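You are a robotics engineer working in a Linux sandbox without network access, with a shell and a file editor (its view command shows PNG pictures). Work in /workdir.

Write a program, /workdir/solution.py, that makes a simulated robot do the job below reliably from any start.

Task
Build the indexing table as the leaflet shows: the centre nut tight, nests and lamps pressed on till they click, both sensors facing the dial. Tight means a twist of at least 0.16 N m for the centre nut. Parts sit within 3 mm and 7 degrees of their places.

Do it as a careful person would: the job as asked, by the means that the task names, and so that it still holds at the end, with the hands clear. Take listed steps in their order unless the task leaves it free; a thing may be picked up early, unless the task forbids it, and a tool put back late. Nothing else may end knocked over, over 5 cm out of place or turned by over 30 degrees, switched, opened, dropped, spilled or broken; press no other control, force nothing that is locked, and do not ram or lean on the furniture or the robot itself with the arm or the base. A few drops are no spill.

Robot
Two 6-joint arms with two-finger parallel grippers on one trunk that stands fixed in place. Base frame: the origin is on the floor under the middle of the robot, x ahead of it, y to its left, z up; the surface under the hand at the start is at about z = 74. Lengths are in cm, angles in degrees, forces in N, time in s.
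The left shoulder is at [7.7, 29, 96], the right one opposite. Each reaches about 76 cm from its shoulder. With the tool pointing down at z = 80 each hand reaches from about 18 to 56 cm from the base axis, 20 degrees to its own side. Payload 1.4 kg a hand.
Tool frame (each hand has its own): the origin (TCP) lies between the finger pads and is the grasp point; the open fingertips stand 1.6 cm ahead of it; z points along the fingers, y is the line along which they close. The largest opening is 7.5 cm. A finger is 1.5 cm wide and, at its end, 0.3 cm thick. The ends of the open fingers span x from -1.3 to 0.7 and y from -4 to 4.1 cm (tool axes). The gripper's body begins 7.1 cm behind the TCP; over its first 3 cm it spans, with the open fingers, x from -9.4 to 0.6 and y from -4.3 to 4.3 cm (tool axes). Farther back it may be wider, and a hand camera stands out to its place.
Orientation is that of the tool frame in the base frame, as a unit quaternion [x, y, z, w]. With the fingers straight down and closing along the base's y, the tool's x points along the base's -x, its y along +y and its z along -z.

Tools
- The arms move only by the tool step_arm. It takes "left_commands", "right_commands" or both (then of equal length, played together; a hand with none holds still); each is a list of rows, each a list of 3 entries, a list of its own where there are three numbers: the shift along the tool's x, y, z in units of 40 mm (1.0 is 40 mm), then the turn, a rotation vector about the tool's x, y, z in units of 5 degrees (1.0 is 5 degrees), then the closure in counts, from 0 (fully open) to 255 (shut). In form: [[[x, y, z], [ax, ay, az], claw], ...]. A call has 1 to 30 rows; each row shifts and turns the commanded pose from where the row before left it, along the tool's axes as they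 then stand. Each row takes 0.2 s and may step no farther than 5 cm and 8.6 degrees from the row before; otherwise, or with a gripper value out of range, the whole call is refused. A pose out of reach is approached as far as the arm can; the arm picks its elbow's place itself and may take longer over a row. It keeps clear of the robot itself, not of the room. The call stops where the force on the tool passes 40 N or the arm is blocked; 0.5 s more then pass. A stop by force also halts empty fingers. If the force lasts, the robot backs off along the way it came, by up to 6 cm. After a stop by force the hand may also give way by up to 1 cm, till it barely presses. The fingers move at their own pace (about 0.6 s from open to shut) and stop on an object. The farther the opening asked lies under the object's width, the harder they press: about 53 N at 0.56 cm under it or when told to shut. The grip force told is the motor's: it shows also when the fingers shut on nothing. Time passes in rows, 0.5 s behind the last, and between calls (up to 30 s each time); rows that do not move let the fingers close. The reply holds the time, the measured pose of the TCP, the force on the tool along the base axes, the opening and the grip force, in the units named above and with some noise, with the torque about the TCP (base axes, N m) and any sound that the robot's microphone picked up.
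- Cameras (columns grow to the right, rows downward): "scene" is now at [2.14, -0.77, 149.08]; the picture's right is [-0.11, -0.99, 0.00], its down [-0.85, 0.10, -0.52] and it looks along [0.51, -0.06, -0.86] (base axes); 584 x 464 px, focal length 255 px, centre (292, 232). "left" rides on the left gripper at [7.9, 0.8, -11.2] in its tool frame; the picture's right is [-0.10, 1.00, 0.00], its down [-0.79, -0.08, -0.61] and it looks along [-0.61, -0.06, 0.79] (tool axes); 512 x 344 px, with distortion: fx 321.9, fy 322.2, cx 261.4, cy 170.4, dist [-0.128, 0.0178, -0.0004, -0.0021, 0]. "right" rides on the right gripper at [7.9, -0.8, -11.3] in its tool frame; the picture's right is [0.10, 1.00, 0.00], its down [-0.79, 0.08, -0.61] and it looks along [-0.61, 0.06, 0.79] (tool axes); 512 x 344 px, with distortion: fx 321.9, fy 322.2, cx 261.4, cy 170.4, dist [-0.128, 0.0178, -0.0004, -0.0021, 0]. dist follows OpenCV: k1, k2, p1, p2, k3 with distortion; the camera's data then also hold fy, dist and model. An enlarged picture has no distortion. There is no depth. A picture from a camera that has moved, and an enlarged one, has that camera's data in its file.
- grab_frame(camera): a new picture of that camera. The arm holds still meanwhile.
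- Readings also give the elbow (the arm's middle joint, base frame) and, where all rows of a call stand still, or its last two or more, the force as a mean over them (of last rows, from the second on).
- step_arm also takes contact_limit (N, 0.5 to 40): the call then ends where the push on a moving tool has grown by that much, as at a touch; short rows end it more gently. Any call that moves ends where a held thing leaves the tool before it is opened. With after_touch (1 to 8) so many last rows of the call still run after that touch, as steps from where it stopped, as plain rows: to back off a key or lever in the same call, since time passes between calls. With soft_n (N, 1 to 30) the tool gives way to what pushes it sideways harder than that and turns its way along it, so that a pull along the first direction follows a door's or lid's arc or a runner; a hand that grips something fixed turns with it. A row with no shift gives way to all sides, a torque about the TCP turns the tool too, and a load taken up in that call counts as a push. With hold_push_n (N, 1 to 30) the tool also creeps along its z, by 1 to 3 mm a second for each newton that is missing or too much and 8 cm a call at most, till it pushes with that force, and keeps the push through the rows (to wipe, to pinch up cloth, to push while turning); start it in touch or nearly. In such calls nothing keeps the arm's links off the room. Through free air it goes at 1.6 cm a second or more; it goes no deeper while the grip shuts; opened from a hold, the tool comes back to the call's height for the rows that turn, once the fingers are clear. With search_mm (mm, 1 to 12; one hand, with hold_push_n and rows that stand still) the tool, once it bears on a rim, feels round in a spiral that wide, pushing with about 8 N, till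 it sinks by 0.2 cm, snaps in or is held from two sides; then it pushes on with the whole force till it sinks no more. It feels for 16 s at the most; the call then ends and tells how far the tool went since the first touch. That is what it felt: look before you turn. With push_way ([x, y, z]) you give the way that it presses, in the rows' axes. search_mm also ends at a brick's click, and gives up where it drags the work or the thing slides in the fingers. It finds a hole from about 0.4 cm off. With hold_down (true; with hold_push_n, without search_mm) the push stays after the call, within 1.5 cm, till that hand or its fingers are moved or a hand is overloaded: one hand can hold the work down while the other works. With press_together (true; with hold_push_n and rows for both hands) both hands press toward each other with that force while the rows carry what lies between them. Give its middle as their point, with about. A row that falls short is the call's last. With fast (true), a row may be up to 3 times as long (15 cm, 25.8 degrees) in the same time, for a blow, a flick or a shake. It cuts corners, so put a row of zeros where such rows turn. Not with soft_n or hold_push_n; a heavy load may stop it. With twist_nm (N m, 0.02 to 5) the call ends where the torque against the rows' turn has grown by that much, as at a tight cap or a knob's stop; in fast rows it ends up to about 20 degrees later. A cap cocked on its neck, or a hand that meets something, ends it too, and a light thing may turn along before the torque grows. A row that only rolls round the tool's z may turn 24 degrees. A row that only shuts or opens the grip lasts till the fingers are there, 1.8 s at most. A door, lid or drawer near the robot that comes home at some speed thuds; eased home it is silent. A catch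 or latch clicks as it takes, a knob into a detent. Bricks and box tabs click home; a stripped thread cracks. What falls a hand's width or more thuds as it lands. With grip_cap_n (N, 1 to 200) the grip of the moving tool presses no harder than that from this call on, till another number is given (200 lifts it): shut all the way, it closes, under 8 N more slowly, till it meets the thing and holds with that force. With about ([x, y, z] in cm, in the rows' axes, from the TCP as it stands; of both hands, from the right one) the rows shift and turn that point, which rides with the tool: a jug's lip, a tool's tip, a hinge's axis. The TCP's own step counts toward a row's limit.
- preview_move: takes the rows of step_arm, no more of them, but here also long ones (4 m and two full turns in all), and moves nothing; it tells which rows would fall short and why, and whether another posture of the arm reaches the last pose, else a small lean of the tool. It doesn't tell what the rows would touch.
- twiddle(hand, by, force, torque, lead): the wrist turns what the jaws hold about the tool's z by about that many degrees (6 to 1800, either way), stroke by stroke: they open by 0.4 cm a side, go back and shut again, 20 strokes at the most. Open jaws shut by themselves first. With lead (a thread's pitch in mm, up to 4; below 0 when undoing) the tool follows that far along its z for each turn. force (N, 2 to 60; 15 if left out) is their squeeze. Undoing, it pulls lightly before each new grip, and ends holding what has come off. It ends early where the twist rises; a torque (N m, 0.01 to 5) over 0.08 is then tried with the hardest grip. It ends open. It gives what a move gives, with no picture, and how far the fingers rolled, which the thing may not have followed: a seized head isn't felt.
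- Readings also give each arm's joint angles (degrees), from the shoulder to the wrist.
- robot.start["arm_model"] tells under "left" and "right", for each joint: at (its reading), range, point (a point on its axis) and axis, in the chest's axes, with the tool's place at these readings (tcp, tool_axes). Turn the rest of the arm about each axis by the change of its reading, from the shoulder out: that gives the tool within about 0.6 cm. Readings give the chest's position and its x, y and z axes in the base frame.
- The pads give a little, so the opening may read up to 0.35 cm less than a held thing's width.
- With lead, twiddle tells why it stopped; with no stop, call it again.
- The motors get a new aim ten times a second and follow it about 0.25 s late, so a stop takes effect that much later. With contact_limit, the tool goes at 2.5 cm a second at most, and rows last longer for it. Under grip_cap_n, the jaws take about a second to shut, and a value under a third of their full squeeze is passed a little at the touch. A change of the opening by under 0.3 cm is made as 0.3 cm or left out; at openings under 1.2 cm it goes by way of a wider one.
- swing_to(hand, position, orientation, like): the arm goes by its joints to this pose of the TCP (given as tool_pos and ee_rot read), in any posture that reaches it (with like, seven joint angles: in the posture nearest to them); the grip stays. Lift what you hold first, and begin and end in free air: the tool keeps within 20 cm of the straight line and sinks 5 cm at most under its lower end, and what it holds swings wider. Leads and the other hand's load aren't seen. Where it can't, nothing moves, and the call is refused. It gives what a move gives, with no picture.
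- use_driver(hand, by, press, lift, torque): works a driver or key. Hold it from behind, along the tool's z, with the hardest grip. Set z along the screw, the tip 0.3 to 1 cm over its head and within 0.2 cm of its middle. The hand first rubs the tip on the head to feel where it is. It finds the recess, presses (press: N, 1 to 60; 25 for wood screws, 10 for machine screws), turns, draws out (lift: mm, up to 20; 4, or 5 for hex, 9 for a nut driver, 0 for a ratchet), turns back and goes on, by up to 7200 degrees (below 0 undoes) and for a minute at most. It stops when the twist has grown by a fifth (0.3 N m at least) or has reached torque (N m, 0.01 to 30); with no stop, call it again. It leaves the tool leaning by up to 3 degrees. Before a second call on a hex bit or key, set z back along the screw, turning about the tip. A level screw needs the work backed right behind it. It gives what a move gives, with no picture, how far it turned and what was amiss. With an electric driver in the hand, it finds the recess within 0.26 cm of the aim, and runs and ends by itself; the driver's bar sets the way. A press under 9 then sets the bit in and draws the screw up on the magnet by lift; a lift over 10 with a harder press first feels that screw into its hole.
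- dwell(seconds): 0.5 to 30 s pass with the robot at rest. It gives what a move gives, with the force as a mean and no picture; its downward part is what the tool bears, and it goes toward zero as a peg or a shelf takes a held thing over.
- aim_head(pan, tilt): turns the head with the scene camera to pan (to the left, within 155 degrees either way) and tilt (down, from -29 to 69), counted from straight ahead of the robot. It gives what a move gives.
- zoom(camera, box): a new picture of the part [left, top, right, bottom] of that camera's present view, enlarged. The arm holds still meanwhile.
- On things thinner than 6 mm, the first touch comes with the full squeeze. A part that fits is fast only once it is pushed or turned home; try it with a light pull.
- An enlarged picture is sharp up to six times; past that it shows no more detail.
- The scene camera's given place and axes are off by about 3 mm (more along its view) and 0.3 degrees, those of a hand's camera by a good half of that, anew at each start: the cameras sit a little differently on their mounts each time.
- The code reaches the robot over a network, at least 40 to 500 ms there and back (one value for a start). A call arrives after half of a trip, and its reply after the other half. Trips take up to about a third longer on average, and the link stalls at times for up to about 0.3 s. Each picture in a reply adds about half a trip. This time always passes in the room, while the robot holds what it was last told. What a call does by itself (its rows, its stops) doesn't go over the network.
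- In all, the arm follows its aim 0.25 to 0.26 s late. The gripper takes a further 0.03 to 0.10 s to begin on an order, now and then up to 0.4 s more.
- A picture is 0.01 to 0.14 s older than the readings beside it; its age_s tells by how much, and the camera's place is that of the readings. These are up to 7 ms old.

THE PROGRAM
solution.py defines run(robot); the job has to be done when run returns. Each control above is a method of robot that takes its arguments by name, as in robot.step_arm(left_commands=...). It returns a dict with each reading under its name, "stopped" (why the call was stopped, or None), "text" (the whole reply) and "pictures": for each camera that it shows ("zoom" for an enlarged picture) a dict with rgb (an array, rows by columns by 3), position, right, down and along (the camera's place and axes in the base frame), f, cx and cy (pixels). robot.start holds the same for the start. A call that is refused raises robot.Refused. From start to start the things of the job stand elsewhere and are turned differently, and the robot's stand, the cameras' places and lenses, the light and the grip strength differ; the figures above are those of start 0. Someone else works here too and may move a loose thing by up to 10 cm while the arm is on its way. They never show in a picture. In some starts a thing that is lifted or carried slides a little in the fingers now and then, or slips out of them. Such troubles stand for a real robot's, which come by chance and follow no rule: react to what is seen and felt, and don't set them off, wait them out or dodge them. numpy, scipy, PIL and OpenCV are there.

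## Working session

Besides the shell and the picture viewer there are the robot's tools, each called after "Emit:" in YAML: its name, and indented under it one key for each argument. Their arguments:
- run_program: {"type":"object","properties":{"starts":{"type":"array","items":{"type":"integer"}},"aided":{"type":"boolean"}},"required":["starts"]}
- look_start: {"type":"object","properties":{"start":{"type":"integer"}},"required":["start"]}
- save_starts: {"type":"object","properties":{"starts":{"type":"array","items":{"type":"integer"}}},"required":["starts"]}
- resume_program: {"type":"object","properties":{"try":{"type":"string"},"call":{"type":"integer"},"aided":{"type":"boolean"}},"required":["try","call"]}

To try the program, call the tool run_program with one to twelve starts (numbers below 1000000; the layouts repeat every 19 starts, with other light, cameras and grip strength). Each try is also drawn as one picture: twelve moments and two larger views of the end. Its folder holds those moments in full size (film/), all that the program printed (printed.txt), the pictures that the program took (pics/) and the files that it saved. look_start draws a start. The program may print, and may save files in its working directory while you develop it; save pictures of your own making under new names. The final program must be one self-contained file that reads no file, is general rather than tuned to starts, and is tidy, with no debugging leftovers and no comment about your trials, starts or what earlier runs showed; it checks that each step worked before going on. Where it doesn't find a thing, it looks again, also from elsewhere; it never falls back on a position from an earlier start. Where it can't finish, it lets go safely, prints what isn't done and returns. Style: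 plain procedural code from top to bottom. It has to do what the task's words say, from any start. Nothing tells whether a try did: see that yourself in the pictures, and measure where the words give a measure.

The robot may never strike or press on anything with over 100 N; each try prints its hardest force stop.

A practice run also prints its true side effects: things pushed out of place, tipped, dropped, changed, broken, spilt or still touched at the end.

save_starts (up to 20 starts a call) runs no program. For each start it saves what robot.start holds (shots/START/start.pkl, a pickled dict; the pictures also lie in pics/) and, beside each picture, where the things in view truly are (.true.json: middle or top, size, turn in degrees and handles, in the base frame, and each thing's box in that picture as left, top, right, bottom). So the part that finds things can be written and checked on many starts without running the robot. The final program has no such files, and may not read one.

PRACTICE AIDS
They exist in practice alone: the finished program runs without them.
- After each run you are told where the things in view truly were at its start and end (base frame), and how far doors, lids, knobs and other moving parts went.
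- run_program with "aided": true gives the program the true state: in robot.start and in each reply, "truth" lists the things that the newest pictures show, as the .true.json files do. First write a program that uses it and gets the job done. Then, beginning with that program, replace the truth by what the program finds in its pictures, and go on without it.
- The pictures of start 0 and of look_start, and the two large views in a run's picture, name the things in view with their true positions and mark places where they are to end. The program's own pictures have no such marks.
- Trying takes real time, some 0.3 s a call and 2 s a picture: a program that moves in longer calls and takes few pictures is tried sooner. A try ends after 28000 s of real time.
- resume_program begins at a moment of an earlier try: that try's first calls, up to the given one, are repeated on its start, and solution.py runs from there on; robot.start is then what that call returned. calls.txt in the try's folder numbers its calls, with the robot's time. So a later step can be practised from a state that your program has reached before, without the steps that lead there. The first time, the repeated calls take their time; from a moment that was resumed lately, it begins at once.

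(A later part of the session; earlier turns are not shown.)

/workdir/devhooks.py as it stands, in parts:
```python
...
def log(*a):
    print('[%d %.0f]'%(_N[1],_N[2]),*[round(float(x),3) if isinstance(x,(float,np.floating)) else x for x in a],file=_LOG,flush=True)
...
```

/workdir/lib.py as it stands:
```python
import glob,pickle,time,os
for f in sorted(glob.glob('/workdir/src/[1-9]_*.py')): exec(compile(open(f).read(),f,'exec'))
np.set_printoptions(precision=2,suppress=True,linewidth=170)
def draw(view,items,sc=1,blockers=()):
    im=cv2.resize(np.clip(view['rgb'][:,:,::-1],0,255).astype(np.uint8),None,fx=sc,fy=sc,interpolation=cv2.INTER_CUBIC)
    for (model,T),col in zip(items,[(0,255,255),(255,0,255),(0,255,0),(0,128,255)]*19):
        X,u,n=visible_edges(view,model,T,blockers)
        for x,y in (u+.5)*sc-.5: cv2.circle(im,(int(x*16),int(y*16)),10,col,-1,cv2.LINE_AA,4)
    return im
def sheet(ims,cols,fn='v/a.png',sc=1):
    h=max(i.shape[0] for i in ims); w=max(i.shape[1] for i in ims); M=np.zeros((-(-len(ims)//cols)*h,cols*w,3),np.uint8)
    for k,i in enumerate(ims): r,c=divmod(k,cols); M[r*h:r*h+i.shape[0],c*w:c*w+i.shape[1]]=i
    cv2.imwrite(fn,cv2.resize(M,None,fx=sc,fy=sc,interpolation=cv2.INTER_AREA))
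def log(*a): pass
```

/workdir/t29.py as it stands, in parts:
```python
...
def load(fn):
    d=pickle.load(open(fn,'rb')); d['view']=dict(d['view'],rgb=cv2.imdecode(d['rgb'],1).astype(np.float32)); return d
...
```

Emit:
run_program:
  starts: [38,40,41,44,46,48,49,50,55,56]

```text
start 38: the program ran to its end; ended at 1791 s after 1142 calls; force stops 0; side effects: none; picture: runs/036_start38/film.png
truly, at the start (base frame, cm): short bush middle [31.6, -18.4, 74.6], turned 41.0 degrees; tall bush middle [51.5, 18.7, 74.9], turned -76.0 degrees; drive crank middle [32.2, -30.2, 75.4], turned 146.0 degrees; star wheel middle [39.4, 37.1, 75.8], turned 179.0 degrees; dial plate middle [69.6, 38.9, 75.1], turned -157.0 degrees; red workpiece middle [48.1, -42.7, 75.2], turned -153.0 degrees; yellow workpiece middle [30.9, -9.7, 75.2], turned 45.0 degrees; green workpiece middle [34.9, -50.9, 75.2], turned 61.0 degrees; blue workpiece middle [67.4, -32.7, 75.2], turned -131.0 degrees; sensor post middle [37.6, 27.2, 77.6], turned 137.0 degrees; light sensor middle [48.7, 39.6, 75.4], turned -104.0 degrees; sensor post middle [61.8, 13.7, 77.6], turned -41.0 degrees; light sensor middle [31.7, 38.9, 75.4], turned 109.0 degrees; centre nut middle [31.3, 3.8, 74.8], turned 169.0 degrees; dial nest middle [45.3, -32.2, 74.9], turned 119.0 degrees; dial nest middle [45.7, -21.7, 74.9], turned 49.0 degrees
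truly, at the end (base frame, cm): short bush middle [46.0, -5.0, 77.2], turned -68.0 degrees; tall bush middle [46.0, 2.0, 77.5], turned 164.0 degrees; drive crank middle [46.0, -6.0, 79.2], turned -90.0 degrees; star wheel middle [46.0, 2.0, 80.2], turned -1.0 degrees; dial plate middle [46.0, 2.0, 82.1], turned 179.0 degrees; red workpiece middle [40.6, 2.1, 83.9], turned 138.0 degrees; yellow workpiece middle [45.9, -3.5, 83.9], turned -44.0 degrees; green workpiece middle [51.4, 1.9, 83.9], turned 28.0 degrees; blue workpiece middle [46.1, 7.4, 83.9], turned -42.0 degrees; sensor post middle [55.6, 2.0, 80.2], turned 90.0 degrees; light sensor middle [46.1, 31.7, 75.3], turned -98.0 degrees; sensor post middle [46.0, 11.6, 80.2], turned -90.0 degrees; light sensor middle [55.1, 2.0, 84.2], turned -90.0 degrees; centre nut middle [46.0, 2.0, 84.1], turned -111.0 degrees; dial nest middle [51.4, 1.9, 82.6], turned -166.0 degrees; dial nest middle [46.0, -3.4, 82.6], turned -52.0 degrees
nest for yellow: it slipped out of the fingers (injected)
far sensor: it slipped out of the fingers (injected)
left sensor: no hand gets at it
left sensor: no hand gets at it
left sensor: no hand gets at it
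left sensor: no hand gets at it
left sensor: no hand gets at it
left sensor: no hand gets at it
left sensor: no hand gets at it

start 40: the program ran to its end; ended at 2435 s after 1267 calls; force stops 0; side effects: none; picture: runs/036_start40/film.png
truly, at the start (base frame, cm): short bush middle [58.8, -23.5, 74.6], turned 43.0 degrees; tall bush middle [34.7, 33.5, 74.9], turned -81.0 degrees; drive crank middle [39.8, -44.1, 75.4], turned -162.0 degrees; star wheel middle [55.5, 44.9, 75.8], turned -150.0 degrees; dial plate middle [59.5, 25.9, 75.1], turned -82.0 degrees; red workpiece middle [52.6, -55.6, 75.2], turned -58.0 degrees; yellow workpiece middle [76.4, -35.2, 75.2], turned 49.0 degrees; green workpiece middle [44.6, -33.4, 75.2], turned -155.0 degrees; blue workpiece middle [34.5, -26.8, 75.2], turned 30.0 degrees; sensor post middle [55.1, 13.2, 77.6], turned 96.0 degrees; light sensor middle [68.4, 3.6, 75.4], turned -105.0 degrees; sensor post middle [39.9, 29.8, 77.6], turned -121.0 degrees; light sensor middle [36.6, 39.3, 75.4], turned 19.0 degrees; centre nut middle [36.9, 2.1, 74.8], turned 114.0 degrees; dial nest middle [69.7, -6.0, 74.9], turned 67.0 degrees; dial nest middle [64.7, -33.1, 74.9], turned -115.0 degrees
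truly, at the end (base frame, cm): tall bush middle [51.0, -3.0, 77.5], turned -41.0 degrees; drive crank middle [51.0, -11.0, 79.2], turned -90.0 degrees; star wheel middle [51.0, -3.0, 80.2], turned 179.0 degrees; dial plate middle [51.0, -3.0, 82.1], turned -92.0 degrees; red workpiece middle [45.6, -2.9, 83.9], turned -73.0 degrees; yellow workpiece middle [50.8, -8.5, 83.9], turned 80.0 degrees; green workpiece middle [56.3, -3.2, 83.9], turned 148.0 degrees; blue workpiece middle [51.1, 2.3, 83.9], turned -27.0 degrees; sensor post middle [60.6, -3.1, 80.2], turned 90.0 degrees; light sensor middle [68.4, 3.6, 75.4], turned -105.0 degrees; sensor post middle [20.7, 0.0, 6.0], turned -115.0 degrees; light sensor middle [36.6, 39.3, 75.4], turned 19.0 degrees; centre nut middle [51.0, -3.0, 84.1], turned 134.0 degrees; dial nest middle [51.2, 2.4, 82.6], turned 36.0 degrees; dial nest middle [50.8, -8.4, 82.6], turned -55.0 degrees; dial nest middle [56.4, -3.2, 82.6], turned -78.0 degrees
crank: it isn't where it was
star wheel: it slipped out of the fingers (injected)
dial: it slipped out of the fingers (injected)
nest for yellow: it slipped out of the fingers (injected)
nest for red: it slipped out of the fingers (injected)
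far post: it slipped out of the fingers (injected)
left post: no hand gets at it
left post: no hand gets at it
left post: no hand gets at it
left post: no hand gets at it
left post: no hand gets at it
left post: no hand gets at it
left post: no hand gets at it

start 41: the program ran to its end; ended at 1837 s after 1287 calls; force stops 0; side effects: none; picture: runs/036_start41/film.png
truly, at the start (base frame, cm): short bush middle [40.9, -32.7, 74.6], turned 149.0 degrees; tall bush middle [29.1, 49.5, 74.9], turned -147.0 degrees; drive crank middle [33.4, -23.6, 75.4], turned -161.0 degrees; star wheel middle [37.0, 26.3, 75.8], turned 45.0 degrees; dial plate middle [53.5, 30.6, 75.1], turned 173.0 degrees; red workpiece middle [31.1, -4.3, 75.2], turned 71.0 degrees; yellow workpiece middle [63.1, -32.6, 75.2], turned 161.0 degrees; green workpiece middle [66.9, -10.0, 75.2], turned -65.0 degrees; blue workpiece middle [50.0, -38.6, 75.2], turned -145.0 degrees; sensor post middle [48.8, 48.0, 77.6], turned 178.0 degrees; light sensor middle [71.1, 42.8, 75.4], turned -65.0 degrees; sensor post middle [64.9, 30.4, 77.6], turned -82.0 degrees; light sensor middle [35.4, 54.9, 75.4], turned -16.0 degrees; centre nut middle [32.6, 42.6, 74.8], turned -18.0 degrees; dial nest middle [44.1, -22.7, 74.9], turned -54.0 degrees; dial nest middle [73.9, -16.6, 74.9], turned 180.0 degrees
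truly, at the end (base frame, cm): tall bush middle [46.0, 7.0, 77.5], turned 22.0 degrees; drive crank middle [46.0, -1.0, 79.2], turned -90.0 degrees; star wheel middle [46.0, 7.0, 80.2], turned -179.0 degrees; dial plate middle [46.0, 7.0, 82.1], turned -89.0 degrees; red workpiece middle [40.6, 7.0, 83.9], turned -9.0 degrees; yellow workpiece middle [46.1, 1.6, 83.9], turned 132.0 degrees; green workpiece middle [51.4, 7.0, 83.9], turned -64.0 degrees; blue workpiece middle [46.0, 12.4, 83.9], turned -165.0 degrees; sensor post middle [55.6, 7.0, 80.2], turned -179.0 degrees; light sensor middle [46.0, 16.1, 84.2], turned 0.0 degrees; sensor post middle [46.0, 16.6, 80.2], turned 0.0 degrees; light sensor middle [55.1, 7.0, 84.2], turned -88.0 degrees; centre nut middle [46.0, 7.0, 84.1], turned 91.0 degrees; dial nest middle [51.4, 7.1, 82.6], turned -90.0 degrees; dial nest middle [40.6, 6.9, 82.6], turned -175.0 degrees; dial nest middle [45.9, 12.4, 82.6], turned -152.0 degrees
star wheel: it isn't where it was
star wheel: it slipped out of the fingers (injected)
left post: it slipped out of the fingers (injected)
left sensor: it slipped out of the fingers (injected)
left sensor: it slipped out of the fingers (injected)

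start 44: the program ran to its end; ended at 1768 s after 1284 calls; force stops 0; side effects: none; picture: runs/036_start44/film.png
truly, at the start (base frame, cm): short bush middle [33.1, -18.0, 74.6], turned 91.0 degrees; tall bush middle [33.9, 6.9, 74.9], turned -50.0 degrees; drive crank middle [38.6, -57.1, 75.4], turned 58.0 degrees; star wheel middle [38.2, 16.6, 75.8], turned -76.0 degrees; dial plate middle [53.8, 20.1, 75.1], turned -173.0 degrees; red workpiece middle [49.0, -43.9, 75.2], turned -79.0 degrees; yellow workpiece middle [38.9, -39.6, 75.2], turned -14.0 degrees; blue workpiece middle [32.1, -43.5, 75.2], turned 18.0 degrees; sensor post middle [38.7, 29.5, 77.6], turned -54.0 degrees; light sensor middle [43.0, 44.3, 75.4], turned 8.0 degrees; sensor post middle [54.3, 38.9, 77.6], turned -3.0 degrees; light sensor middle [62.1, 6.1, 75.4], turned -103.0 degrees; centre nut middle [31.6, -0.1, 74.8], turned -174.0 degrees; dial nest middle [31.5, -33.8, 74.9], turned -133.0 degrees; dial nest middle [40.8, -30.3, 74.9], turned 66.0 degrees; dial nest middle [55.4, -58.8, 74.9], turned 143.0 degrees
truly, at the end (base frame, cm): tall bush middle [46.0, -8.0, 77.5], turned 150.0 degrees; drive crank middle [46.0, -16.0, 79.2], turned -90.0 degrees; star wheel middle [46.0, -8.0, 80.2], turned -91.0 degrees; dial plate middle [46.0, -8.0, 82.1], turned 180.0 degrees; red workpiece middle [40.7, -8.1, 83.9], turned 116.0 degrees; yellow workpiece middle [46.1, -13.4, 83.9], turned -113.0 degrees; green workpiece middle [51.4, -8.1, 83.9], turned 102.0 degrees; blue workpiece middle [46.1, -2.6, 83.9], turned -29.0 degrees; sensor post middle [55.6, -8.0, 80.2], turned 91.0 degrees; light sensor middle [55.1, -8.0, 84.2], turned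 -89.0 degrees; sensor post middle [46.0, 1.6, 80.2], turned -180.0 degrees; light sensor middle [45.9, 1.2, 84.2], turned 0.0 degrees; centre nut middle [46.0, -8.0, 84.1], turned -104.0 degrees; dial nest middle [46.0, -2.6, 82.6], turned -37.0 degrees; dial nest middle [51.4, -8.0, 82.6], turned -179.0 degrees; dial nest middle [46.0, -13.4, 82.6], turned 108.0 degrees
tall bush: it isn't where it was
crank: the hand can't set it there with this grip
yellow workpiece: it slipped out of the fingers (injected)

start 46: the program ran to its end; ended at 3275 s after 1873 calls; force stops 0; side effects: none; picture: runs/036_start46/film.png
truly, at the start (base frame, cm): short bush middle [31.3, 1.0, 74.6], turned -121.0 degrees; tall bush middle [31.9, -7.8, 74.9], turned -52.0 degrees; drive crank middle [35.4, -41.1, 75.4], turned -112.0 degrees; star wheel middle [35.7, 26.9, 75.8], turned 14.0 degrees; dial plate middle [53.5, 29.0, 75.1], turned -82.0 degrees; red workpiece middle [54.6, -28.1, 75.2], turned -84.0 degrees; yellow workpiece middle [39.7, -25.9, 75.2], turned -140.0 degrees; green workpiece middle [32.1, -21.4, 75.2], turned 100.0 degrees; blue workpiece middle [66.0, -47.1, 75.2], turned 86.0 degrees; sensor post middle [37.0, 44.2, 77.6], turned 77.0 degrees; light sensor middle [35.4, 36.5, 75.4], turned 98.0 degrees; sensor post middle [42.4, 41.0, 77.6], turned 138.0 degrees; light sensor middle [41.6, 50.2, 75.4], turned -78.0 degrees; centre nut middle [77.0, 24.4, 74.8], turned -59.0 degrees; dial nest middle [54.8, -22.2, 74.9], turned 78.0 degrees; dial nest middle [44.0, -19.2, 74.9], turned -40.0 degrees
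truly, at the end (base frame, cm): short bush middle [46.0, -5.0, 77.2], turned 161.0 degrees; tall bush middle [46.0, 2.0, 77.5], turned -33.0 degrees; drive crank middle [46.0, -6.0, 79.2], turned -91.0 degrees; star wheel middle [46.0, 2.0, 80.2], turned 1.0 degrees; dial plate middle [46.0, 2.0, 82.1], turned 1.0 degrees; red workpiece middle [54.6, -28.1, 75.2], turned -84.0 degrees; yellow workpiece middle [8.8, -14.0, 6.1], turned 10.0 degrees; green workpiece middle [51.5, 2.1, 83.9], turned 103.0 degrees; blue workpiece middle [45.9, 7.4, 83.9], turned 176.0 degrees; sensor post middle [37.0, 44.2, 77.6], turned 77.0 degrees; light sensor middle [35.4, 36.5, 75.4], turned 98.0 degrees; sensor post middle [42.4, 41.0, 77.6], turned 138.0 degrees; light sensor middle [41.6, 50.2, 75.4], turned -78.0 degrees; centre nut middle [46.0, 2.0, 84.1], turned -18.0 degrees; dial nest middle [45.9, 7.4, 82.6], turned -39.0 degrees; dial nest middle [46.1, -3.4, 82.6], turned -59.0 degrees
tall bush: it slipped out of the fingers (injected)
tall bush: it slipped out of the fingers
tall bush: it slipped out of the fingers
nest for blue: it slipped out of the fingers (injected)
nest for blue: the jaws don't get round it
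nest for blue: it slipped out of the fingers (injected)
nest for blue: the jaws don't get round it
nest for yellow: it slipped out of the fingers (injected)
nest for yellow: it doesn't go on
nest for yellow: it doesn't go on
nest for yellow: it slipped out of the fingers (injected)
nest for yellow: the jaws don't get round it
yellow workpiece: it slipped out of the fingers (injected)
yellow workpiece: it is not in sight
yellow workpiece: it is not in sight
yellow workpiece: it is not in sight
yellow workpiece: it is not in sight
yellow workpiece: it is not in sight
yellow workpiece: it is not in sight

start 48: the program ran to its end; ended at 1847 s after 1259 calls; force stops 0; side effects: none; picture: runs/036_start48/film.png
truly, at the start (base frame, cm): short bush middle [41.4, -20.5, 74.6], turned -68.0 degrees; tall bush middle [40.8, 17.9, 74.9], turned 43.0 degrees; drive crank middle [37.8, -48.2, 75.4], turned 167.0 degrees; star wheel middle [37.9, 34.0, 75.8], turned -140.0 degrees; dial plate middle [56.4, 23.9, 75.1], turned -171.0 degrees; red workpiece middle [66.5, -41.7, 75.2], turned -50.0 degrees; yellow workpiece middle [53.7, -47.6, 75.2], turned 110.0 degrees; green workpiece middle [33.7, -16.6, 75.2], turned 168.0 degrees; blue workpiece middle [44.0, -32.7, 75.2], turned 51.0 degrees; sensor post middle [68.0, 46.6, 77.6], turned -84.0 degrees; light sensor middle [51.9, 45.3, 75.4], turned -81.0 degrees; sensor post middle [69.0, 41.8, 77.6], turned 170.0 degrees; light sensor middle [58.1, 35.8, 75.4], turned 107.0 degrees; centre nut middle [34.9, 18.4, 74.8], turned -43.0 degrees; dial nest middle [68.5, -34.6, 74.9], turned -165.0 degrees; dial nest middle [55.5, -19.8, 74.9], turned 35.0 degrees
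truly, at the end (base frame, cm): short bush middle [46.0, -5.0, 77.2], turned -117.0 degrees; tall bush middle [46.0, 2.0, 77.5], turned -62.0 degrees; drive crank middle [46.0, -6.0, 79.2], turned -90.0 degrees; star wheel middle [46.0, 2.0, 80.2], turned -1.0 degrees; dial plate middle [46.0, 2.0, 82.1], turned 178.0 degrees; red workpiece middle [40.5, 2.2, 83.9], turned -76.0 degrees; yellow workpiece middle [45.8, -3.5, 83.9], turned 62.0 degrees; green workpiece middle [51.4, 1.8, 83.9], turned -89.0 degrees; blue workpiece middle [46.2, 7.3, 83.9], turned 8.0 degrees; sensor post middle [62.5, -3.1, 75.4], turned -144.0 degrees; light sensor middle [51.9, 45.3, 75.4], turned -81.0 degrees; sensor post middle [55.6, 2.0, 80.2], turned 0.0 degrees; light sensor middle [58.1, 35.8, 75.4], turned 107.0 degrees; centre nut middle [46.0, 2.0, 84.1], turned -94.0 degrees; dial nest middle [40.6, 2.2, 82.6], turned 157.0 degrees; dial nest middle [51.4, 1.7, 82.6], turned 83.0 degrees
star wheel: it isn't where it was
star wheel: it slipped out of the fingers
star wheel: it slipped out of the fingers (injected)
yellow workpiece: it slipped out of the fingers (injected)
far post: it slipped out of the fingers (injected)
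green workpiece: it is not in sight
green workpiece: it isn't where it was
left post: no hand gets at it
left post: no hand gets at it
left post: no hand gets at it
left post: no hand gets at it
left post: no hand gets at it
left post: no hand gets at it
left post: no hand gets at it

start 49: the program ran to its end; ended at 2103 s after 1456 calls; force stops 0; side effects: none; picture: runs/036_start49/film.png
truly, at the start (base frame, cm): short bush middle [43.5, -19.5, 74.6], turned 153.0 degrees; tall bush middle [62.8, -1.2, 74.9], turned 15.0 degrees; drive crank middle [34.4, -31.2, 75.4], turned 15.0 degrees; star wheel middle [38.5, 21.8, 75.8], turned 89.0 degrees; dial plate middle [54.7, 27.7, 75.1], turned -39.0 degrees; red workpiece middle [46.7, -45.8, 75.2], turned -170.0 degrees; yellow workpiece middle [39.8, -40.5, 75.2], turned 173.0 degrees; green workpiece middle [56.7, -45.9, 75.2], turned 173.0 degrees; blue workpiece middle [61.2, -26.8, 75.2], turned 124.0 degrees; sensor post middle [30.4, 14.6, 77.6], turned 162.0 degrees; light sensor middle [64.0, 47.4, 75.4], turned 156.0 degrees; sensor post middle [32.9, 48.2, 77.6], turned 53.0 degrees; light sensor middle [50.7, 47.1, 75.4], turned -135.0 degrees; centre nut middle [37.2, 34.0, 74.8], turned -82.0 degrees; dial nest middle [61.2, -34.0, 74.9], turned 117.0 degrees; dial nest middle [31.3, -8.6, 74.9], turned -134.0 degrees
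truly, at the end (base frame, cm): short bush middle [46.0, -5.0, 77.2], turned 58.0 degrees; tall bush middle [46.0, 2.0, 77.5], turned 14.0 degrees; drive crank middle [46.0, -6.0, 79.2], turned -90.0 degrees; star wheel middle [46.0, 2.0, 80.2], turned 88.0 degrees; dial plate middle [46.0, 2.0, 82.1], turned -3.0 degrees; red workpiece middle [40.7, 2.2, 83.9], turned 117.0 degrees; yellow workpiece middle [45.8, -3.4, 83.9], turned 121.0 degrees; green workpiece middle [51.4, 1.6, 83.9], turned 175.0 degrees; blue workpiece middle [46.3, 7.4, 83.9], turned -118.0 degrees; sensor post middle [46.0, 11.6, 80.2], turned 180.0 degrees; light sensor middle [46.0, 11.1, 84.2], turned 0.0 degrees; sensor post middle [55.6, 2.0, 80.2], turned 90.0 degrees; light sensor middle [55.2, 2.0, 84.2], turned -90.0 degrees; centre nut middle [46.0, 2.0, 84.1], turned -112.0 degrees; dial nest middle [46.3, 7.3, 82.6], turned -157.0 degrees; dial nest middle [40.6, 2.3, 82.6], turned -149.0 degrees
nest for blue: it slipped out of the fingers (injected)
nest for green: it slipped out of the fingers (injected)
blue workpiece: it slipped out of the fingers (injected)
blue workpiece: it isn't where it was
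blue workpiece: it isn't where it was
blue workpiece: it isn't where it was
blue workpiece: it doesn't go on
blue workpiece: it slipped out of the fingers (injected)
blue workpiece: it isn't where it was

start 50: the program ran to its end; ended at 1957 s after 1259 calls; force stops 2, the hardest at 51 N; side effects: none; picture: runs/036_start50/film.png
truly, at the start (base frame, cm): short bush middle [52.4, -29.2, 74.6], turned -20.0 degrees; tall bush middle [48.5, 40.7, 74.9], turned 51.0 degrees; drive crank middle [51.5, -48.7, 75.4], turned 150.0 degrees; star wheel middle [69.4, 44.6, 75.8], turned -176.0 degrees; dial plate middle [54.0, 23.5, 75.1], turned -158.0 degrees; red workpiece middle [30.6, -26.8, 75.2], turned 171.0 degrees; yellow workpiece middle [31.0, -13.9, 75.2], turned -132.0 degrees; green workpiece middle [69.9, -25.3, 75.2], turned -64.0 degrees; blue workpiece middle [67.7, -37.0, 75.2], turned 21.0 degrees; sensor post middle [37.7, 24.8, 77.6], turned -41.0 degrees; light sensor middle [70.6, 30.4, 75.4], turned 138.0 degrees; sensor post middle [42.7, 38.9, 77.6], turned 84.0 degrees; light sensor middle [47.8, 48.8, 75.4], turned -20.0 degrees; centre nut middle [33.2, 12.5, 74.8], turned 32.0 degrees; dial nest middle [44.7, -23.8, 74.9], turned 64.0 degrees; dial nest middle [33.2, -45.6, 74.9], turned 116.0 degrees
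truly, at the end (base frame, cm): short bush middle [46.0, -5.0, 77.2], turned 120.0 degrees; tall bush middle [46.0, 2.0, 77.5], turned 81.0 degrees; drive crank middle [46.0, -6.0, 79.2], turned -90.0 degrees; dial plate middle [46.0, 2.0, 82.1], turned -90.0 degrees; red workpiece middle [40.6, 1.9, 83.9], turned 111.0 degrees; yellow workpiece middle [46.1, -3.5, 83.9], turned 139.0 degrees; green workpiece middle [51.3, 2.0, 83.9], turned -63.0 degrees; blue workpiece middle [46.0, 7.4, 83.9], turned 112.0 degrees; sensor post middle [46.0, 11.6, 80.2], turned 90.0 degrees; light sensor middle [46.0, 11.2, 84.2], turned 0.0 degrees; sensor post middle [55.6, 2.0, 80.2], turned 0.0 degrees; light sensor middle [55.1, 2.0, 84.2], turned -90.0 degrees; centre nut middle [46.0, 2.0, 84.1], turned 124.0 degrees; dial nest middle [51.4, 2.0, 82.6], turned 83.0 degrees; dial nest middle [46.0, 7.4, 82.6], turned -134.0 degrees; dial nest middle [40.6, 1.9, 82.6], turned 44.0 degrees
short bush: it slipped out of the fingers (injected)
short bush: it slipped out of the fingers (injected)
centre nut: it slipped out of the fingers (injected)
nest for green: it slipped out of the fingers (injected)
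nest for red: it slipped out of the fingers (injected)

start 55: the program ran to its end; ended at 948 s after 588 calls; force stops 0; side effects: none; picture: runs/036_start55/film.png
truly, at the start (base frame, cm): short bush middle [30.2, 11.0, 74.6], turned -20.0 degrees; tall bush middle [30.3, 20.2, 74.9], turned 8.0 degrees; drive crank middle [34.0, -22.7, 75.4], turned -8.0 degrees; star wheel middle [35.9, 30.8, 75.8], turned -85.0 degrees; dial plate middle [53.5, 26.0, 75.1], turned 36.0 degrees; red workpiece middle [61.5, -24.4, 75.2], turned -108.0 degrees; yellow workpiece middle [35.0, -33.6, 75.2], turned -73.0 degrees; green workpiece middle [34.4, -45.4, 75.2], turned -179.0 degrees; blue workpiece middle [44.5, -43.7, 75.2], turned -17.0 degrees; sensor post middle [41.9, 51.2, 77.6], turned 57.0 degrees; light sensor middle [64.1, 43.4, 75.4], turned -12.0 degrees; sensor post middle [37.8, 19.5, 77.6], turned -70.0 degrees; light sensor middle [58.0, 42.3, 75.4], turned 125.0 degrees; centre nut middle [61.9, -2.3, 74.8], turned 68.0 degrees; dial nest middle [66.2, -13.8, 74.9], turned -165.0 degrees; dial nest middle [31.5, 3.6, 74.9], turned 116.0 degrees
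truly, at the end (base frame, cm): short bush middle [46.0, -5.0, 77.2], turned -60.0 degrees; tall bush middle [46.0, 2.0, 77.5], turned 8.0 degrees; drive crank middle [46.0, -6.0, 79.2], turned -90.0 degrees; star wheel middle [46.0, 2.0, 80.2], turned -91.0 degrees; dial plate middle [46.0, 2.0, 82.1], turned 89.0 degrees; red workpiece middle [61.5, -24.4, 75.2], turned -108.0 degrees; yellow workpiece middle [35.0, -33.6, 75.2], turned -73.0 degrees; green workpiece middle [34.4, -45.4, 75.2], turned -179.0 degrees; blue workpiece middle [44.5, -43.7, 75.2], turned -17.0 degrees; sensor post middle [41.9, 51.2, 77.6], turned 57.0 degrees; light sensor middle [64.1, 43.4, 75.4], turned -12.0 degrees; sensor post middle [37.8, 19.5, 77.6], turned -70.0 degrees; light sensor middle [58.0, 42.3, 75.4], turned 125.0 degrees; centre nut middle [46.0, 2.0, 84.1], turned -21.0 degrees; dial nest middle [66.2, -13.8, 74.9], turned -165.0 degrees; dial nest middle [31.5, 3.6, 74.9], turned 116.0 degrees
centre nut: it slipped out of the fingers (injected)
centre nut: the nut hasn't caught the thread
centre nut: it slipped out of the fingers (injected)
centre nut: the nut hasn't caught the thread
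centre nut: the nut hasn't caught the thread
centre nut: the nut hasn't caught the thread
centre nut: it slipped out of the fingers (injected)

start 56: the program ran to its end; ended at 1729 s after 1186 calls; force stops 0; side effects: index sensor on the floor; picture: runs/036_start56/film.png
truly, at the start (base frame, cm): short bush middle [60.1, -16.7, 74.6], turned 50.0 degrees; tall bush middle [48.9, 59.0, 74.9], turned 37.0 degrees; drive crank middle [35.4, -3.8, 75.4], turned -148.0 degrees; star wheel middle [29.8, 38.7, 75.8], turned 122.0 degrees; dial plate middle [48.0, 41.6, 75.1], turned -81.0 degrees; red workpiece middle [38.5, -22.3, 75.2], turned 1.0 degrees; yellow workpiece middle [29.6, -32.6, 75.2], turned -166.0 degrees; green workpiece middle [25.6, -13.0, 75.2], turned 22.0 degrees; blue workpiece middle [46.1, -5.2, 75.2], turned 147.0 degrees; sensor post middle [37.6, 54.5, 77.6], turned 172.0 degrees; light sensor middle [54.6, 56.4, 75.4], turned 71.0 degrees; sensor post middle [62.6, 62.8, 77.6], turned 153.0 degrees; light sensor middle [62.5, 39.8, 75.4], turned 157.0 degrees; centre nut middle [30.3, 57.2, 74.8], turned 43.0 degrees; dial nest middle [62.2, 1.5, 74.9], turned 173.0 degrees; dial nest middle [60.3, 12.2, 74.9], turned -47.0 degrees
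truly, at the end (base frame, cm): short bush middle [41.0, 10.0, 77.2], turned 104.0 degrees; drive crank middle [41.0, 9.0, 79.2], turned -90.0 degrees; star wheel middle [41.0, 17.0, 80.2], turned -179.0 degrees; dial plate middle [41.0, 17.0, 82.1], turned -88.0 degrees; red workpiece middle [35.6, 16.9, 83.9], turned -39.0 degrees; yellow workpiece middle [41.1, 11.7, 83.9], turned 166.0 degrees; green workpiece middle [46.4, 17.2, 83.9], turned 78.0 degrees; blue workpiece middle [40.8, 22.4, 83.9], turned -109.0 degrees; sensor post middle [50.6, 17.0, 80.2], turned 90.0 degrees; light sensor middle [50.1, 17.0, 84.2], turned -90.0 degrees; sensor post middle [41.0, 26.6, 80.2], turned 90.0 degrees; light sensor middle [57.5, -26.8, 1.4], turned 179.0 degrees; centre nut middle [41.0, 17.0, 84.1], turned -47.0 degrees; dial nest middle [35.6, 16.8, 82.6], turned 169.0 degrees; dial nest middle [46.4, 17.2, 82.6], turned -40.0 degrees; dial nest middle [41.1, 11.6, 82.6], turned -155.0 degrees
centre nut: it slipped out of the fingers
left sensor: it slipped out of the fingers (injected)
left sensor: it slipped out of the fingers (injected)
left sensor: it is not in sight
left sensor: it is not in sight
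left sensor: it is not in sight
left sensor: it is not in sight
left sensor: it is not in sight
```

```bash
cd /workdir; for d in runs/036_start*; do echo "== $d"; grep -hE "DROP|TROUBLE|SURVEY \[\(|lean [1-9][0-9]|, 90\)" $d/log.txt | grep -v injected | sed 's/array//g; s/  */ /g; s/TROUBLE/T/; s/SURVEY/S/; s/short 0.0 //' | cut -c1-130 | awk '{k=$3 $4 $5 $6 $7; if(k!=p)print; p=k}' | head -26; done
```

```text
== runs/036_start38
[579 871] DROP nest [46. -3.49 84.14]
[598 882] S [('nest', ([46.05, -3.49, 81.57]), True)]
[969 1404] DROP sensor [53.08 34.14 76.25]
[987 1414] S [('sensor', ([45.34, 29.88, 76.21]), True)]
[1046 1528] CARRY sensor -> left sensor left tilt -40.0 cost 5.863 from [45.34 29.88 76.21] lean 89
[1051 1546] T left sensor no hand gets at it
== runs/036_start40
[155 221] T crank it isn't where it was
[169 227] S [('crank', ([ 42.24, -52.88, 74. ]), False)]
[227 314] DROP star wheel [54.28 3.33 86.2 ]
[243 324] S [('star wheel', ([54.47, 3.12, 77.23]), True)]
[307 421] DROP dial [50.62 -3.06 85.9 ]
[323 432] S [('dial', ([50.71, -3.04, 81.19]), True)]
[742 1077] DROP nest [ 61.73 -25.27 78.42]
[758 1086] S [('nest', ([ 62.08, -24.7 , 74. ]), False)]
[817 1163] DROP nest [ 64.82 -21.36 79.54]
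[834 1174] S [('nest', ([ 60.6 , -21.67, 74. ]), False)]
[1050 1470] DROP post [36.39 0.66 76.71]
[1067 1482] S [('post', None, True)]
[1138 1714] T left post no hand gets at it
[1152 1730] S [('post', None, True)]
[1162 1867] T left post no hand gets at it
[1174 1877] S [('post', None, True)]
[1184 2011] T left post no hand gets at it
[1196 2020] S [('post', None, True)]
[1206 2147] T left post no hand gets at it
[1218 2156] S [('post', None, True)]
[1228 2274] T left post no hand gets at it
[1240 2283] S [('post', None, True)]
[1250 2414] T left post no hand gets at it
== runs/036_start41
[160 222] T star wheel it isn't where it was
[176 230] S [('star wheel', ([40.46, 32.66, 74. ]), False)]
[196 256] DROP star wheel [44.74 23.25 80.49]
[215 266] S [('star wheel', ([44.25, 23.17, 75.22]), True)]
[215 266] CARRY star wheel -> star wheel left tilt 20.0 cost 0.798 from [44.25 23.17 75.22] lean 19
[869 1254] DROP post [46.26 16.65 84.04]
[887 1264] S [('post', ([62.3 , 36.27, 75.47]), True)]
[887 1264] CARRY post -> (([32., 0.]), 0) left tilt 64.5 cost 8.078 from [62.3 36.27 75.47] lean 90
[1028 1491] DROP sensor [43.35 22.23 84.58]
[1046 1500] S [('sensor', ([53.4 , 25.18, 76.24]), True)]
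[1046 1500] CARRY sensor -> (([47.38, 30. ]), 90) left tilt -90.0 cost 12.284 from [53.4 25.18 76.24] lean 91
[1072 1554] CARRY sensor -> left sensor left tilt -40.0 cost 4.786 from [47.28 29.97 75.07] lean 90
[1077 1570] CARRY sensor -> (([46. , 28.62]), 90) left tilt 90.0 cost 13.756 from [44.71 29.96 75.11] lean 90
[1105 1615] CARRY sensor -> (([38., 54.]), 0) left tilt 55.0 cost 10.964 from [45.98 28.68 75.1 ] lean 90
[1152 1682] DROP sensor [43.99 30.33 80.41]
[1169 1690] S [('sensor', ([49.62, 40.62, 74. ]), False)]
== runs/036_start44
[57 69] T tall bush it isn't where it was
[73 77] S [('green lamp', ([ 67.9 , -10.83, 74. ]), False)]
[160 200] T crank the hand can't set it there with this grip
[764 1023] DROP yellow workpiece [ 46.58 -15.51 85.9 ]
[781 1031] S [('yellow workpiece', ([ 45.73, -19.31, 79.41]), True)]
[781 1031] CARRY yellow workpiece -> (([ 38.85, -53.15]), 90) right tilt 90.0 cost 12.358 from [ 45.73 -19.31 79.41] lean 92
[817 1086] CARRY yellow workpiece -> yellow workpiece right tilt -40.0 cost 4.07 from [ 38.79 -53.15 75.34] lean 90
[1235 1708] S [('yellow workpiece', ([ 45.96, -11.99, 84.98]), True)]
[1235 1708] CARRY yellow workpiece -> yellow workpiece right tilt -30.0 cost 3.012 from [ 45.96 -11.99 84.98] lean 86
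== runs/036_start46
[73 115] DROP tall bush [38.34 -3.72 79.33]
[91 127] S [('tall bush', ([39.1 , -0.86, 76.66]), True)]
[150 299] T tall bush it slipped out of the fingers
[166 309] S [('tall bush', ([40.72, -0.15, 76.67]), True)]
[182 350] T tall bush it slipped out of the fingers
[197 358] S [('tall bush', ([45.53, 2.23, 76.59]), True)]
[632 1151] DROP nest [50.56 -1.76 87.2 ]
[651 1165] S [('nest', ([49.3 , -2.17, 81.6 ]), True)]
[696 1242] T nest for blue the jaws don't get round it
[731 1292] DROP nest [45.63 7.65 83.94]
[751 1308] S [('nest', ([44.62, 6.58, 81.55]), True)]
[755 1325] CARRY nest -> nest for blue left tilt 0.0 cost 0.303 from [44.36 6.73 81.99] lean 11
[799 1386] T nest for blue the jaws don't get round it
[815 1396] CARRY nest -> nest for blue left tilt 20.0 cost 1.143 from [44.5 6.52 81.99] lean 13
[903 1564] DROP nest [45.18 -4.74 85.81]
[922 1578] S [('nest', ([ 48.06, -21.24, 74. ]), False)]
[1026 1800] T nest for yellow it doesn't go on
[1054 1833] S [('nest', ([50.65, -1.91, 81.58]), True)]
[1288 2378] T nest for yellow it doesn't go on
[1333 2444] DROP nest [40.15 -3.19 84.39]
[1350 2455] S [('nest', ([37.4 , -5.4 , 76.87]), True)]
[1436 2580] T nest for yellow the jaws don't get round it
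[1646 2935] DROP yellow workpiece [45.81 -3.09 85.15]
[1666 2950] S [('yellow workpiece', None, True)]
[1688 3001] T yellow workpiece it is not in sight
[1702 3004] S [('yellow workpiece', None, True)]
== runs/036_start48
[173 225] T star wheel it isn't where it was
[189 231] S [('star wheel', ([42.52, 26.19, 74. ]), False)]
[206 253] T star wheel it slipped out of the fingers
[222 260] S [('star wheel', ([45.39, 20.32, 74. ]), False)]
[240 286] DROP star wheel [43.92 14.74 80.5 ]
[258 295] S [('star wheel', ([42.9 , 17.24, 75.65]), True)]
[258 295] CARRY star wheel -> star wheel left tilt 20.0 cost 1.81 from [42.9 17.24 75.65] lean 20
[834 1136] DROP yellow workpiece [ 55.48 -27.8 79.37]
[852 1147] S [('yellow workpiece', ([ 55.14, -25.9 , 74. ]), False)]
[968 1311] DROP post [53. 2.14 87.68]
[985 1320] S [('green workpiece', None, True), ('post', ([52.72, 1.28, 83.61]), True)]
[1007 1394] T green workpiece it is not in sight
[1021 1396] S [('green workpiece', None, True)]
[1026 1412] CARRY green workpiece -> (([46.85, 29.15]), 90) left tilt -40.0 cost 13.767 from [51.35 3.14 85.03] lean 90
[1030 1423] T green workpiece it isn't where it was
[1046 1431] S [('green workpiece', ([50.87, 2.02, 82.65]), True), ('post', ([63.65, 0. , 75.49]), True)]
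[1163 1629] CARRY post -> (([31., 0.]), 0) right tilt -40.0 cost 16.509 from [63.65 0. 75.49] lean 90
[1168 1657] T left post no hand gets at it
== runs/036_start49
[499 741] DROP nest [36.28 -5.99 80.2 ]
[515 753] S [('nest', ([36.32, -3.65, 75.91]), True)]
[569 838] DROP nest [ 47.63 -38.74 76.23]
[586 849] S [('nest', ([ 47.16, -37.84, 74. ]), False)]
[652 950] CARRY nest -> (([33., 0.]), 0) right tilt 57.0 short 0.9 cost 16.808 from [36.32 -3.65 75.9 ] lean 91
[741 1110] DROP blue workpiece [46.79 7.26 86.45]
[758 1121] S [('blue workpiece', ([40.68, 4.56, 83.14]), True)]
[758 1121] CARRY blue workpiece -> blue workpiece left tilt -35.0 cost 3.719 from [40.68 4.56 83.14] lean 89
[1146 1669] S [('blue workpiece', ([46.54, 7.24, 83.87]), True)]
[1146 1669] CARRY blue workpiece -> blue workpiece left tilt 10.0 cost 1.17 from [46.54 7.24 83.87] lean 18
[1193 1724] S [('blue workpiece', ([46.57, 7.25, 83.87]), True)]
[1193 1724] CARRY blue workpiece -> blue workpiece left tilt 10.0 cost 1.159 from [46.57 7.25 83.87] lean 18
[1196 1733] T blue workpiece it isn't where it was
[1209 1740] S [('blue workpiece', ([46.57, 7.25, 83.87]), True)]
[1209 1740] CARRY blue workpiece -> blue workpiece left tilt 20.0 cost 1.512 from [46.57 7.25 83.87] lean 18
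[1212 1751] T blue workpiece it isn't where it was
[1225 1759] S [('blue workpiece', ([46.57, 7.25, 83.87]), True)]
[1225 1759] CARRY blue workpiece -> blue workpiece left tilt -10.0 cost 2.191 from [46.57 7.25 83.87] lean 18
[1234 1778] T blue workpiece it isn't where it was
[1247 1787] S [('blue workpiece', ([46.57, 7.25, 83.87]), True)]
[1247 1787] CARRY blue workpiece -> blue workpiece left tilt -10.0 cost 2.209 from [46.57 7.25 83.87] lean 18
[1303 1866] S [('blue workpiece', ([46.73, 7.21, 83.86]), True)]
[1303 1866] CARRY blue workpiece -> blue workpiece left tilt 0.0 cost 2.334 from [46.73 7.21 83.86] lean 18
[1388 2022] T blue workpiece it doesn't go on
[1412 2047] S [('blue workpiece', ([32.9, 0.8, 74. ]), False)]
[1431 2075] DROP blue workpiece [47.14 7.11 85.83]
== runs/036_start50
[115 172] DROP short bush [46.35 -5.13 81.22]
[134 184] S [('short bush', ([ 50.2 , -18.71, 74. ]), False)]
[152 214] DROP short bush [ 49.19 -13.3 79.69]
[171 226] S [('short bush', ([ 48.42, -21.97, 74. ]), False)]
[352 534] DROP nut [36.04 10.13 81.4 ]
[369 545] S [('nut', ([38.67, 8.16, 76.69]), True)]
[727 1157] DROP nest [ 46.18 -29.53 78.13]
[746 1169] S [('nest', ([ 47.07, -29.78, 74. ]), False)]
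[834 1315] DROP nest [31.7 -0.01 79.23]
[852 1327] S [('nest', ([30.87, 0.91, 74. ]), False)]
== runs/036_start55
[266 440] DROP nut [58.95 -1.59 81.82]
[283 452] S [('nut', ([61.01, -1.87, 74. ]), False)]
[312 514] T centre nut the nut hasn't caught the thread
[354 580] DROP nut [40.68 -0.09 85.38]
[372 592] S [('nut', ([39.67, -1.62, 81.91]), True)]
[372 592] CARRY nut -> centre nut left tilt 25.0 cost 2.388 from [39.67 -1.62 81.91] lean 30
[423 683] T centre nut the nut hasn't caught the thread
[580 936] DROP nut [45.8 1.56 85.51]
== runs/036_start56
[304 441] T centre nut it slipped out of the fingers
[319 448] S [('nut', ([41. , 16.77, 83.64]), True)]
[949 1378] DROP sensor [46.1 32.73 82.27]
[967 1388] S [('sensor', ([39.17, 34.34, 76.19]), True)]
[967 1388] CARRY sensor -> (([38.98, 53.02]), 90) left tilt 80.0 cost 13.278 from [39.17 34.34 76.19] lean 89
[971 1411] CARRY sensor -> (([32. , -5.62]), 90) left tilt 90.0 cost 10.761 from [39.43 34.96 75.19] lean 90
[993 1453] CARRY sensor -> (([32., -7.]), 0) right tilt -35.0 cost 7.837 from [31.91 -5.8 75.54] lean 90
[1011 1492] DROP sensor [29.24 -6.39 80.95]
[1030 1503] S [('sensor', None, True)]
[1049 1547] T left sensor it is not in sight
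[1063 1549] S [('sensor', None, True)]
[1082 1593] T left sensor it is not in sight
[1096 1594] S [('sensor', None, True)]
[1115 1638] T left sensor it is not in sight
[1129 1640] S [('sensor', None, True)]
[1148 1683] T left sensor it is not in sight
[1162 1685] S [('sensor', None, True)]
[1181 1727] T left sensor it is not in sight
```

```bash
cd /workdir && cat > lg.sh <<'E'
#!/bin/bash
# lg.sh run_start from to [width]
awk -F'[][ ]' -v a=$2 -v b=$3 '$2>=a && $2<=b' runs/$1/log.txt | grep -v "   fit" | sed 's/array//g; s/  */ /g' | cut -c1-${4:-150}
E
chmod +x lg.sh; ./lg.sh 036_start46 91 150 | head -50; grep -n "stopped\|force" runs/036_start50/log.txt | cut -c1-220 | head
```

```text
[91 127] missing ['tall bush']
[91 127] find tall bush True [1.01, 1.0, -1.0, -1.0]
[91 127] SURVEY [('tall bush', ([39.1 , -0.86, 76.66]), True)]
[91 127] CARRY tall bush -> tall bush right tilt 30.0 short 0.0 cost 1.911 from [39.1 -0.86 76.66] lean 1
[95 149] look tall bush 1.131 0.988 [ 0.04 0.29 -0.06 1.72 0.39 26.99]
[95 149] REPLAN [ 0.04 0.29 -0.06 1.72 0.39 26.99]
[95 149] CARRY tall bush -> tall bush left tilt 30.0 short 0.0 cost 1.907 from [39.14 -0.57 76.6 ] lean 2
[102 171] look tall bush 1.045 0.963 [ -0.05 -0.42 0.02 -2.11 0.11 -21. ]
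[102 171] REPLAN [ -0.05 -0.42 0.02 -2.11 0.11 -21. ]
[102 171] CARRY tall bush -> tall bush right tilt 30.0 short 0.0 cost 1.891 from [39.29 -0.97 76.61] lean 1
[108 192] look tall bush 1.134 1.0 [ -0.13 0.42 -0.02 1.78 1.07 -42. ]
[108 192] REPLAN [ -0.13 0.42 -0.02 1.78 1.07 -42. ]
[108 192] CARRY tall bush -> tall bush left tilt 30.0 short 0.0 cost 1.9 from [39.12 -0.56 76.58] lean 2
[115 215] look tall bush 1.048 0.975 [ 0.42 -0.28 0. -0.91 -1.99 -33. ]
[115 215] REPLAN [ 0.42 -0.28 0. -0.91 -1.99 -33. ]
[115 215] CARRY tall bush -> tall bush right tilt 30.0 short 0.0 cost 1.885 from [39.29 -1.03 76.57] lean 1
[121 236] look tall bush 1.123 0.975 [ -0.46 0.03 0. 0.03 2.19 -15. ]
[121 236] REPLAN [ -0.46 0.03 0. 0.03 2.19 -15. ]
[121 236] CARRY tall bush -> tall bush left tilt 30.0 short 0.0 cost 1.902 from [39.15 -0.59 76.56] lean 2
[128 257] look tall bush 1.05 0.975 [ 0.45 0. 0.02 0.61 -1.94 -21. ]
[128 257] REPLAN [ 0.45 0. 0.02 0.61 -1.94 -21. ]
[128 257] CARRY tall bush -> tall bush right tilt 30.0 short 0.0 cost 1.886 from [39.2 -1.03 76.58] lean 1
[134 278] look tall bush 1.133 0.975 [-0.39 -0.13 0.01 -0.83 0.35 -3. ]
[136 280] look tall bush 1.023 1.0 [ -0.08 -0.11 0.01 0.16 -0.03 -30. ]
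[146 293] look tall bush 1.005 1.0 [ 0.01 -0.06 0.02 -0.03 -0.44 -18. ]
[146 293] grip miss [-0.04 0.1 -0.04]
[147 295] gap 2.66
[147 295] turn cost 1.457
[149 298] step_arm r 14 F [-0.1, -0.3, 0.4] gap 0.0 43.6 stopped in row 5 (right hand): the held thing left the tool; the commanded pose is now the me
[150 299] TROUBLE tall bush it slipped out of the fingers
377:[455 718]    step_arm l 24 {'twist_nm': 0.28, 'grip_cap_n': 25} F [-0.2, 1.2, -3.3] gap 2.87 22.8 stopped in row 24 (left hand): the force on the tool passed its limit at 48 N (the readings are from after the stop); 
409:[489 768]    step_arm l 30 {'twist_nm': 0.28, 'grip_cap_n': 25} F [-5.0, 3.2, 2.4] gap 2.84 26.3 stopped in row 9 (left hand): the force on the tool passed its limit at 51 N (the readings are from after the stop); th
567:[657 1049]    step_arm l 18 {'twist_nm': 0.28, 'grip_cap_n': 25} F [-1.6, 0.3, -0.8] gap 2.84 22.0 stopped in row 7 (left hand): the torque grew by the amount asked; the commanded pose is now the measured one 
```

```bash
cd /workdir && ./lg.sh 036_start46 922 960 | head -24; python3 - <<'E'
from lib import *
import re
def calls(run):
    return {int(m[2]):(int(m[1]),m[3]) for m in re.finditer(r'\[(\d+) \d+\]    fit (\d+) (\w+)',open(f'runs/{run}/log.txt').read())}
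ims=[]
for run,kind,cs in (('036_start46','nest',(600,925,930,940)),('036_start55','nut',(235,286,290,300))):
    C=calls(run)
    for c in cs:
        n=min(k for k,(cc,nm) in C.items() if cc>=c and nm==kind)
        d=pickle.load(open(f'runs/{run}/f/%03d.pkl'%n,'rb')); im=cv2.imdecode(d['rgb'],1)[:,:,::-1].astype(np.float32)
        im=(255*(np.clip(im/160,0,1))**0.55).astype('uint8').copy(); cv2.putText(im,str(C[n][0]),(4,14),0,.5,(0,0,255),1); ims.append(im)
sheet(ims,4,sc=.7)
E
```

```text
[922 1578] missing ['nest']
[922 1578] SURVEY [('nest', ([ 48.06, -21.24, 74. ]), False)]
[922 1578] CARRY nest -> nest for yellow right tilt 30.0 short 0.0 cost 2.171 from [ 48.06 -21.24 74. ] lean 0
[926 1592] look nest 1.087 0.928 [-0.25 -0.03 -0.08 -0.05 0. -0. ]
[928 1594] look nest 1.104 0.928 [ 0.07 0.02 -0.07 -0.08 0.06 -0. ]
[937 1605] look nest 1.048 0.971 [ 0.09 0.05 -0.05 -0.08 0.18 -0. ]
[937 1605] grip miss [ 0.01 -0.06 -0.04]
[938 1608] gap 3.67
[938 1608] turn cost 1.047
[944 1620] hold [ 0. 0.04 0.02 -0. 0.03 -0. ] 1.0 loose [-0. 0.08 0.06 0.49 0.35 0. ] 0.98 
[945 1620] carrier dial [-0.01 -0.01 0.01 -0.03 0.02 0.12] 0.957 395 yaw 0.161
[947 1626] hover 0 [ 0.27 -0.43 1.82 -1.12 -0.71 -0.26]
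[948 1629] sink 0.0 [ 0.52 -0.9 1.63 -2.47 -1.39 -0.18]
[950 1634] hover 1 [ 0.25 -0.59 1.78 -1.35 -0.74 -0.3 ]
[951 1636] sink 0.0 [ 0.49 -1.03 1.59 -2.59 -1.37 -0.14]
[953 1641] hover 2 [ 0.17 -0.42 1.82 -0.93 -0.5 -0.29]
[954 1644] sink 0.0 [ 0.47 -0.97 1.61 -2.5 -1.32 -0.19]
[957 1649] hold [-0.01 -0.01 -0.03 -0.01 0.14 -0. ] 0.98 loose [-0.02 0.02 -0.02 0.37 0.27 0. ] 0.96 
[958 1649] carrier dial [ 0. -0. -0. -0.03 0.01 1.57] 0.959 394 yaw 1.733
[960 1655] hover 3 [ 0.13 -0.41 1.85 -1.18 -0.59 1.41]
```

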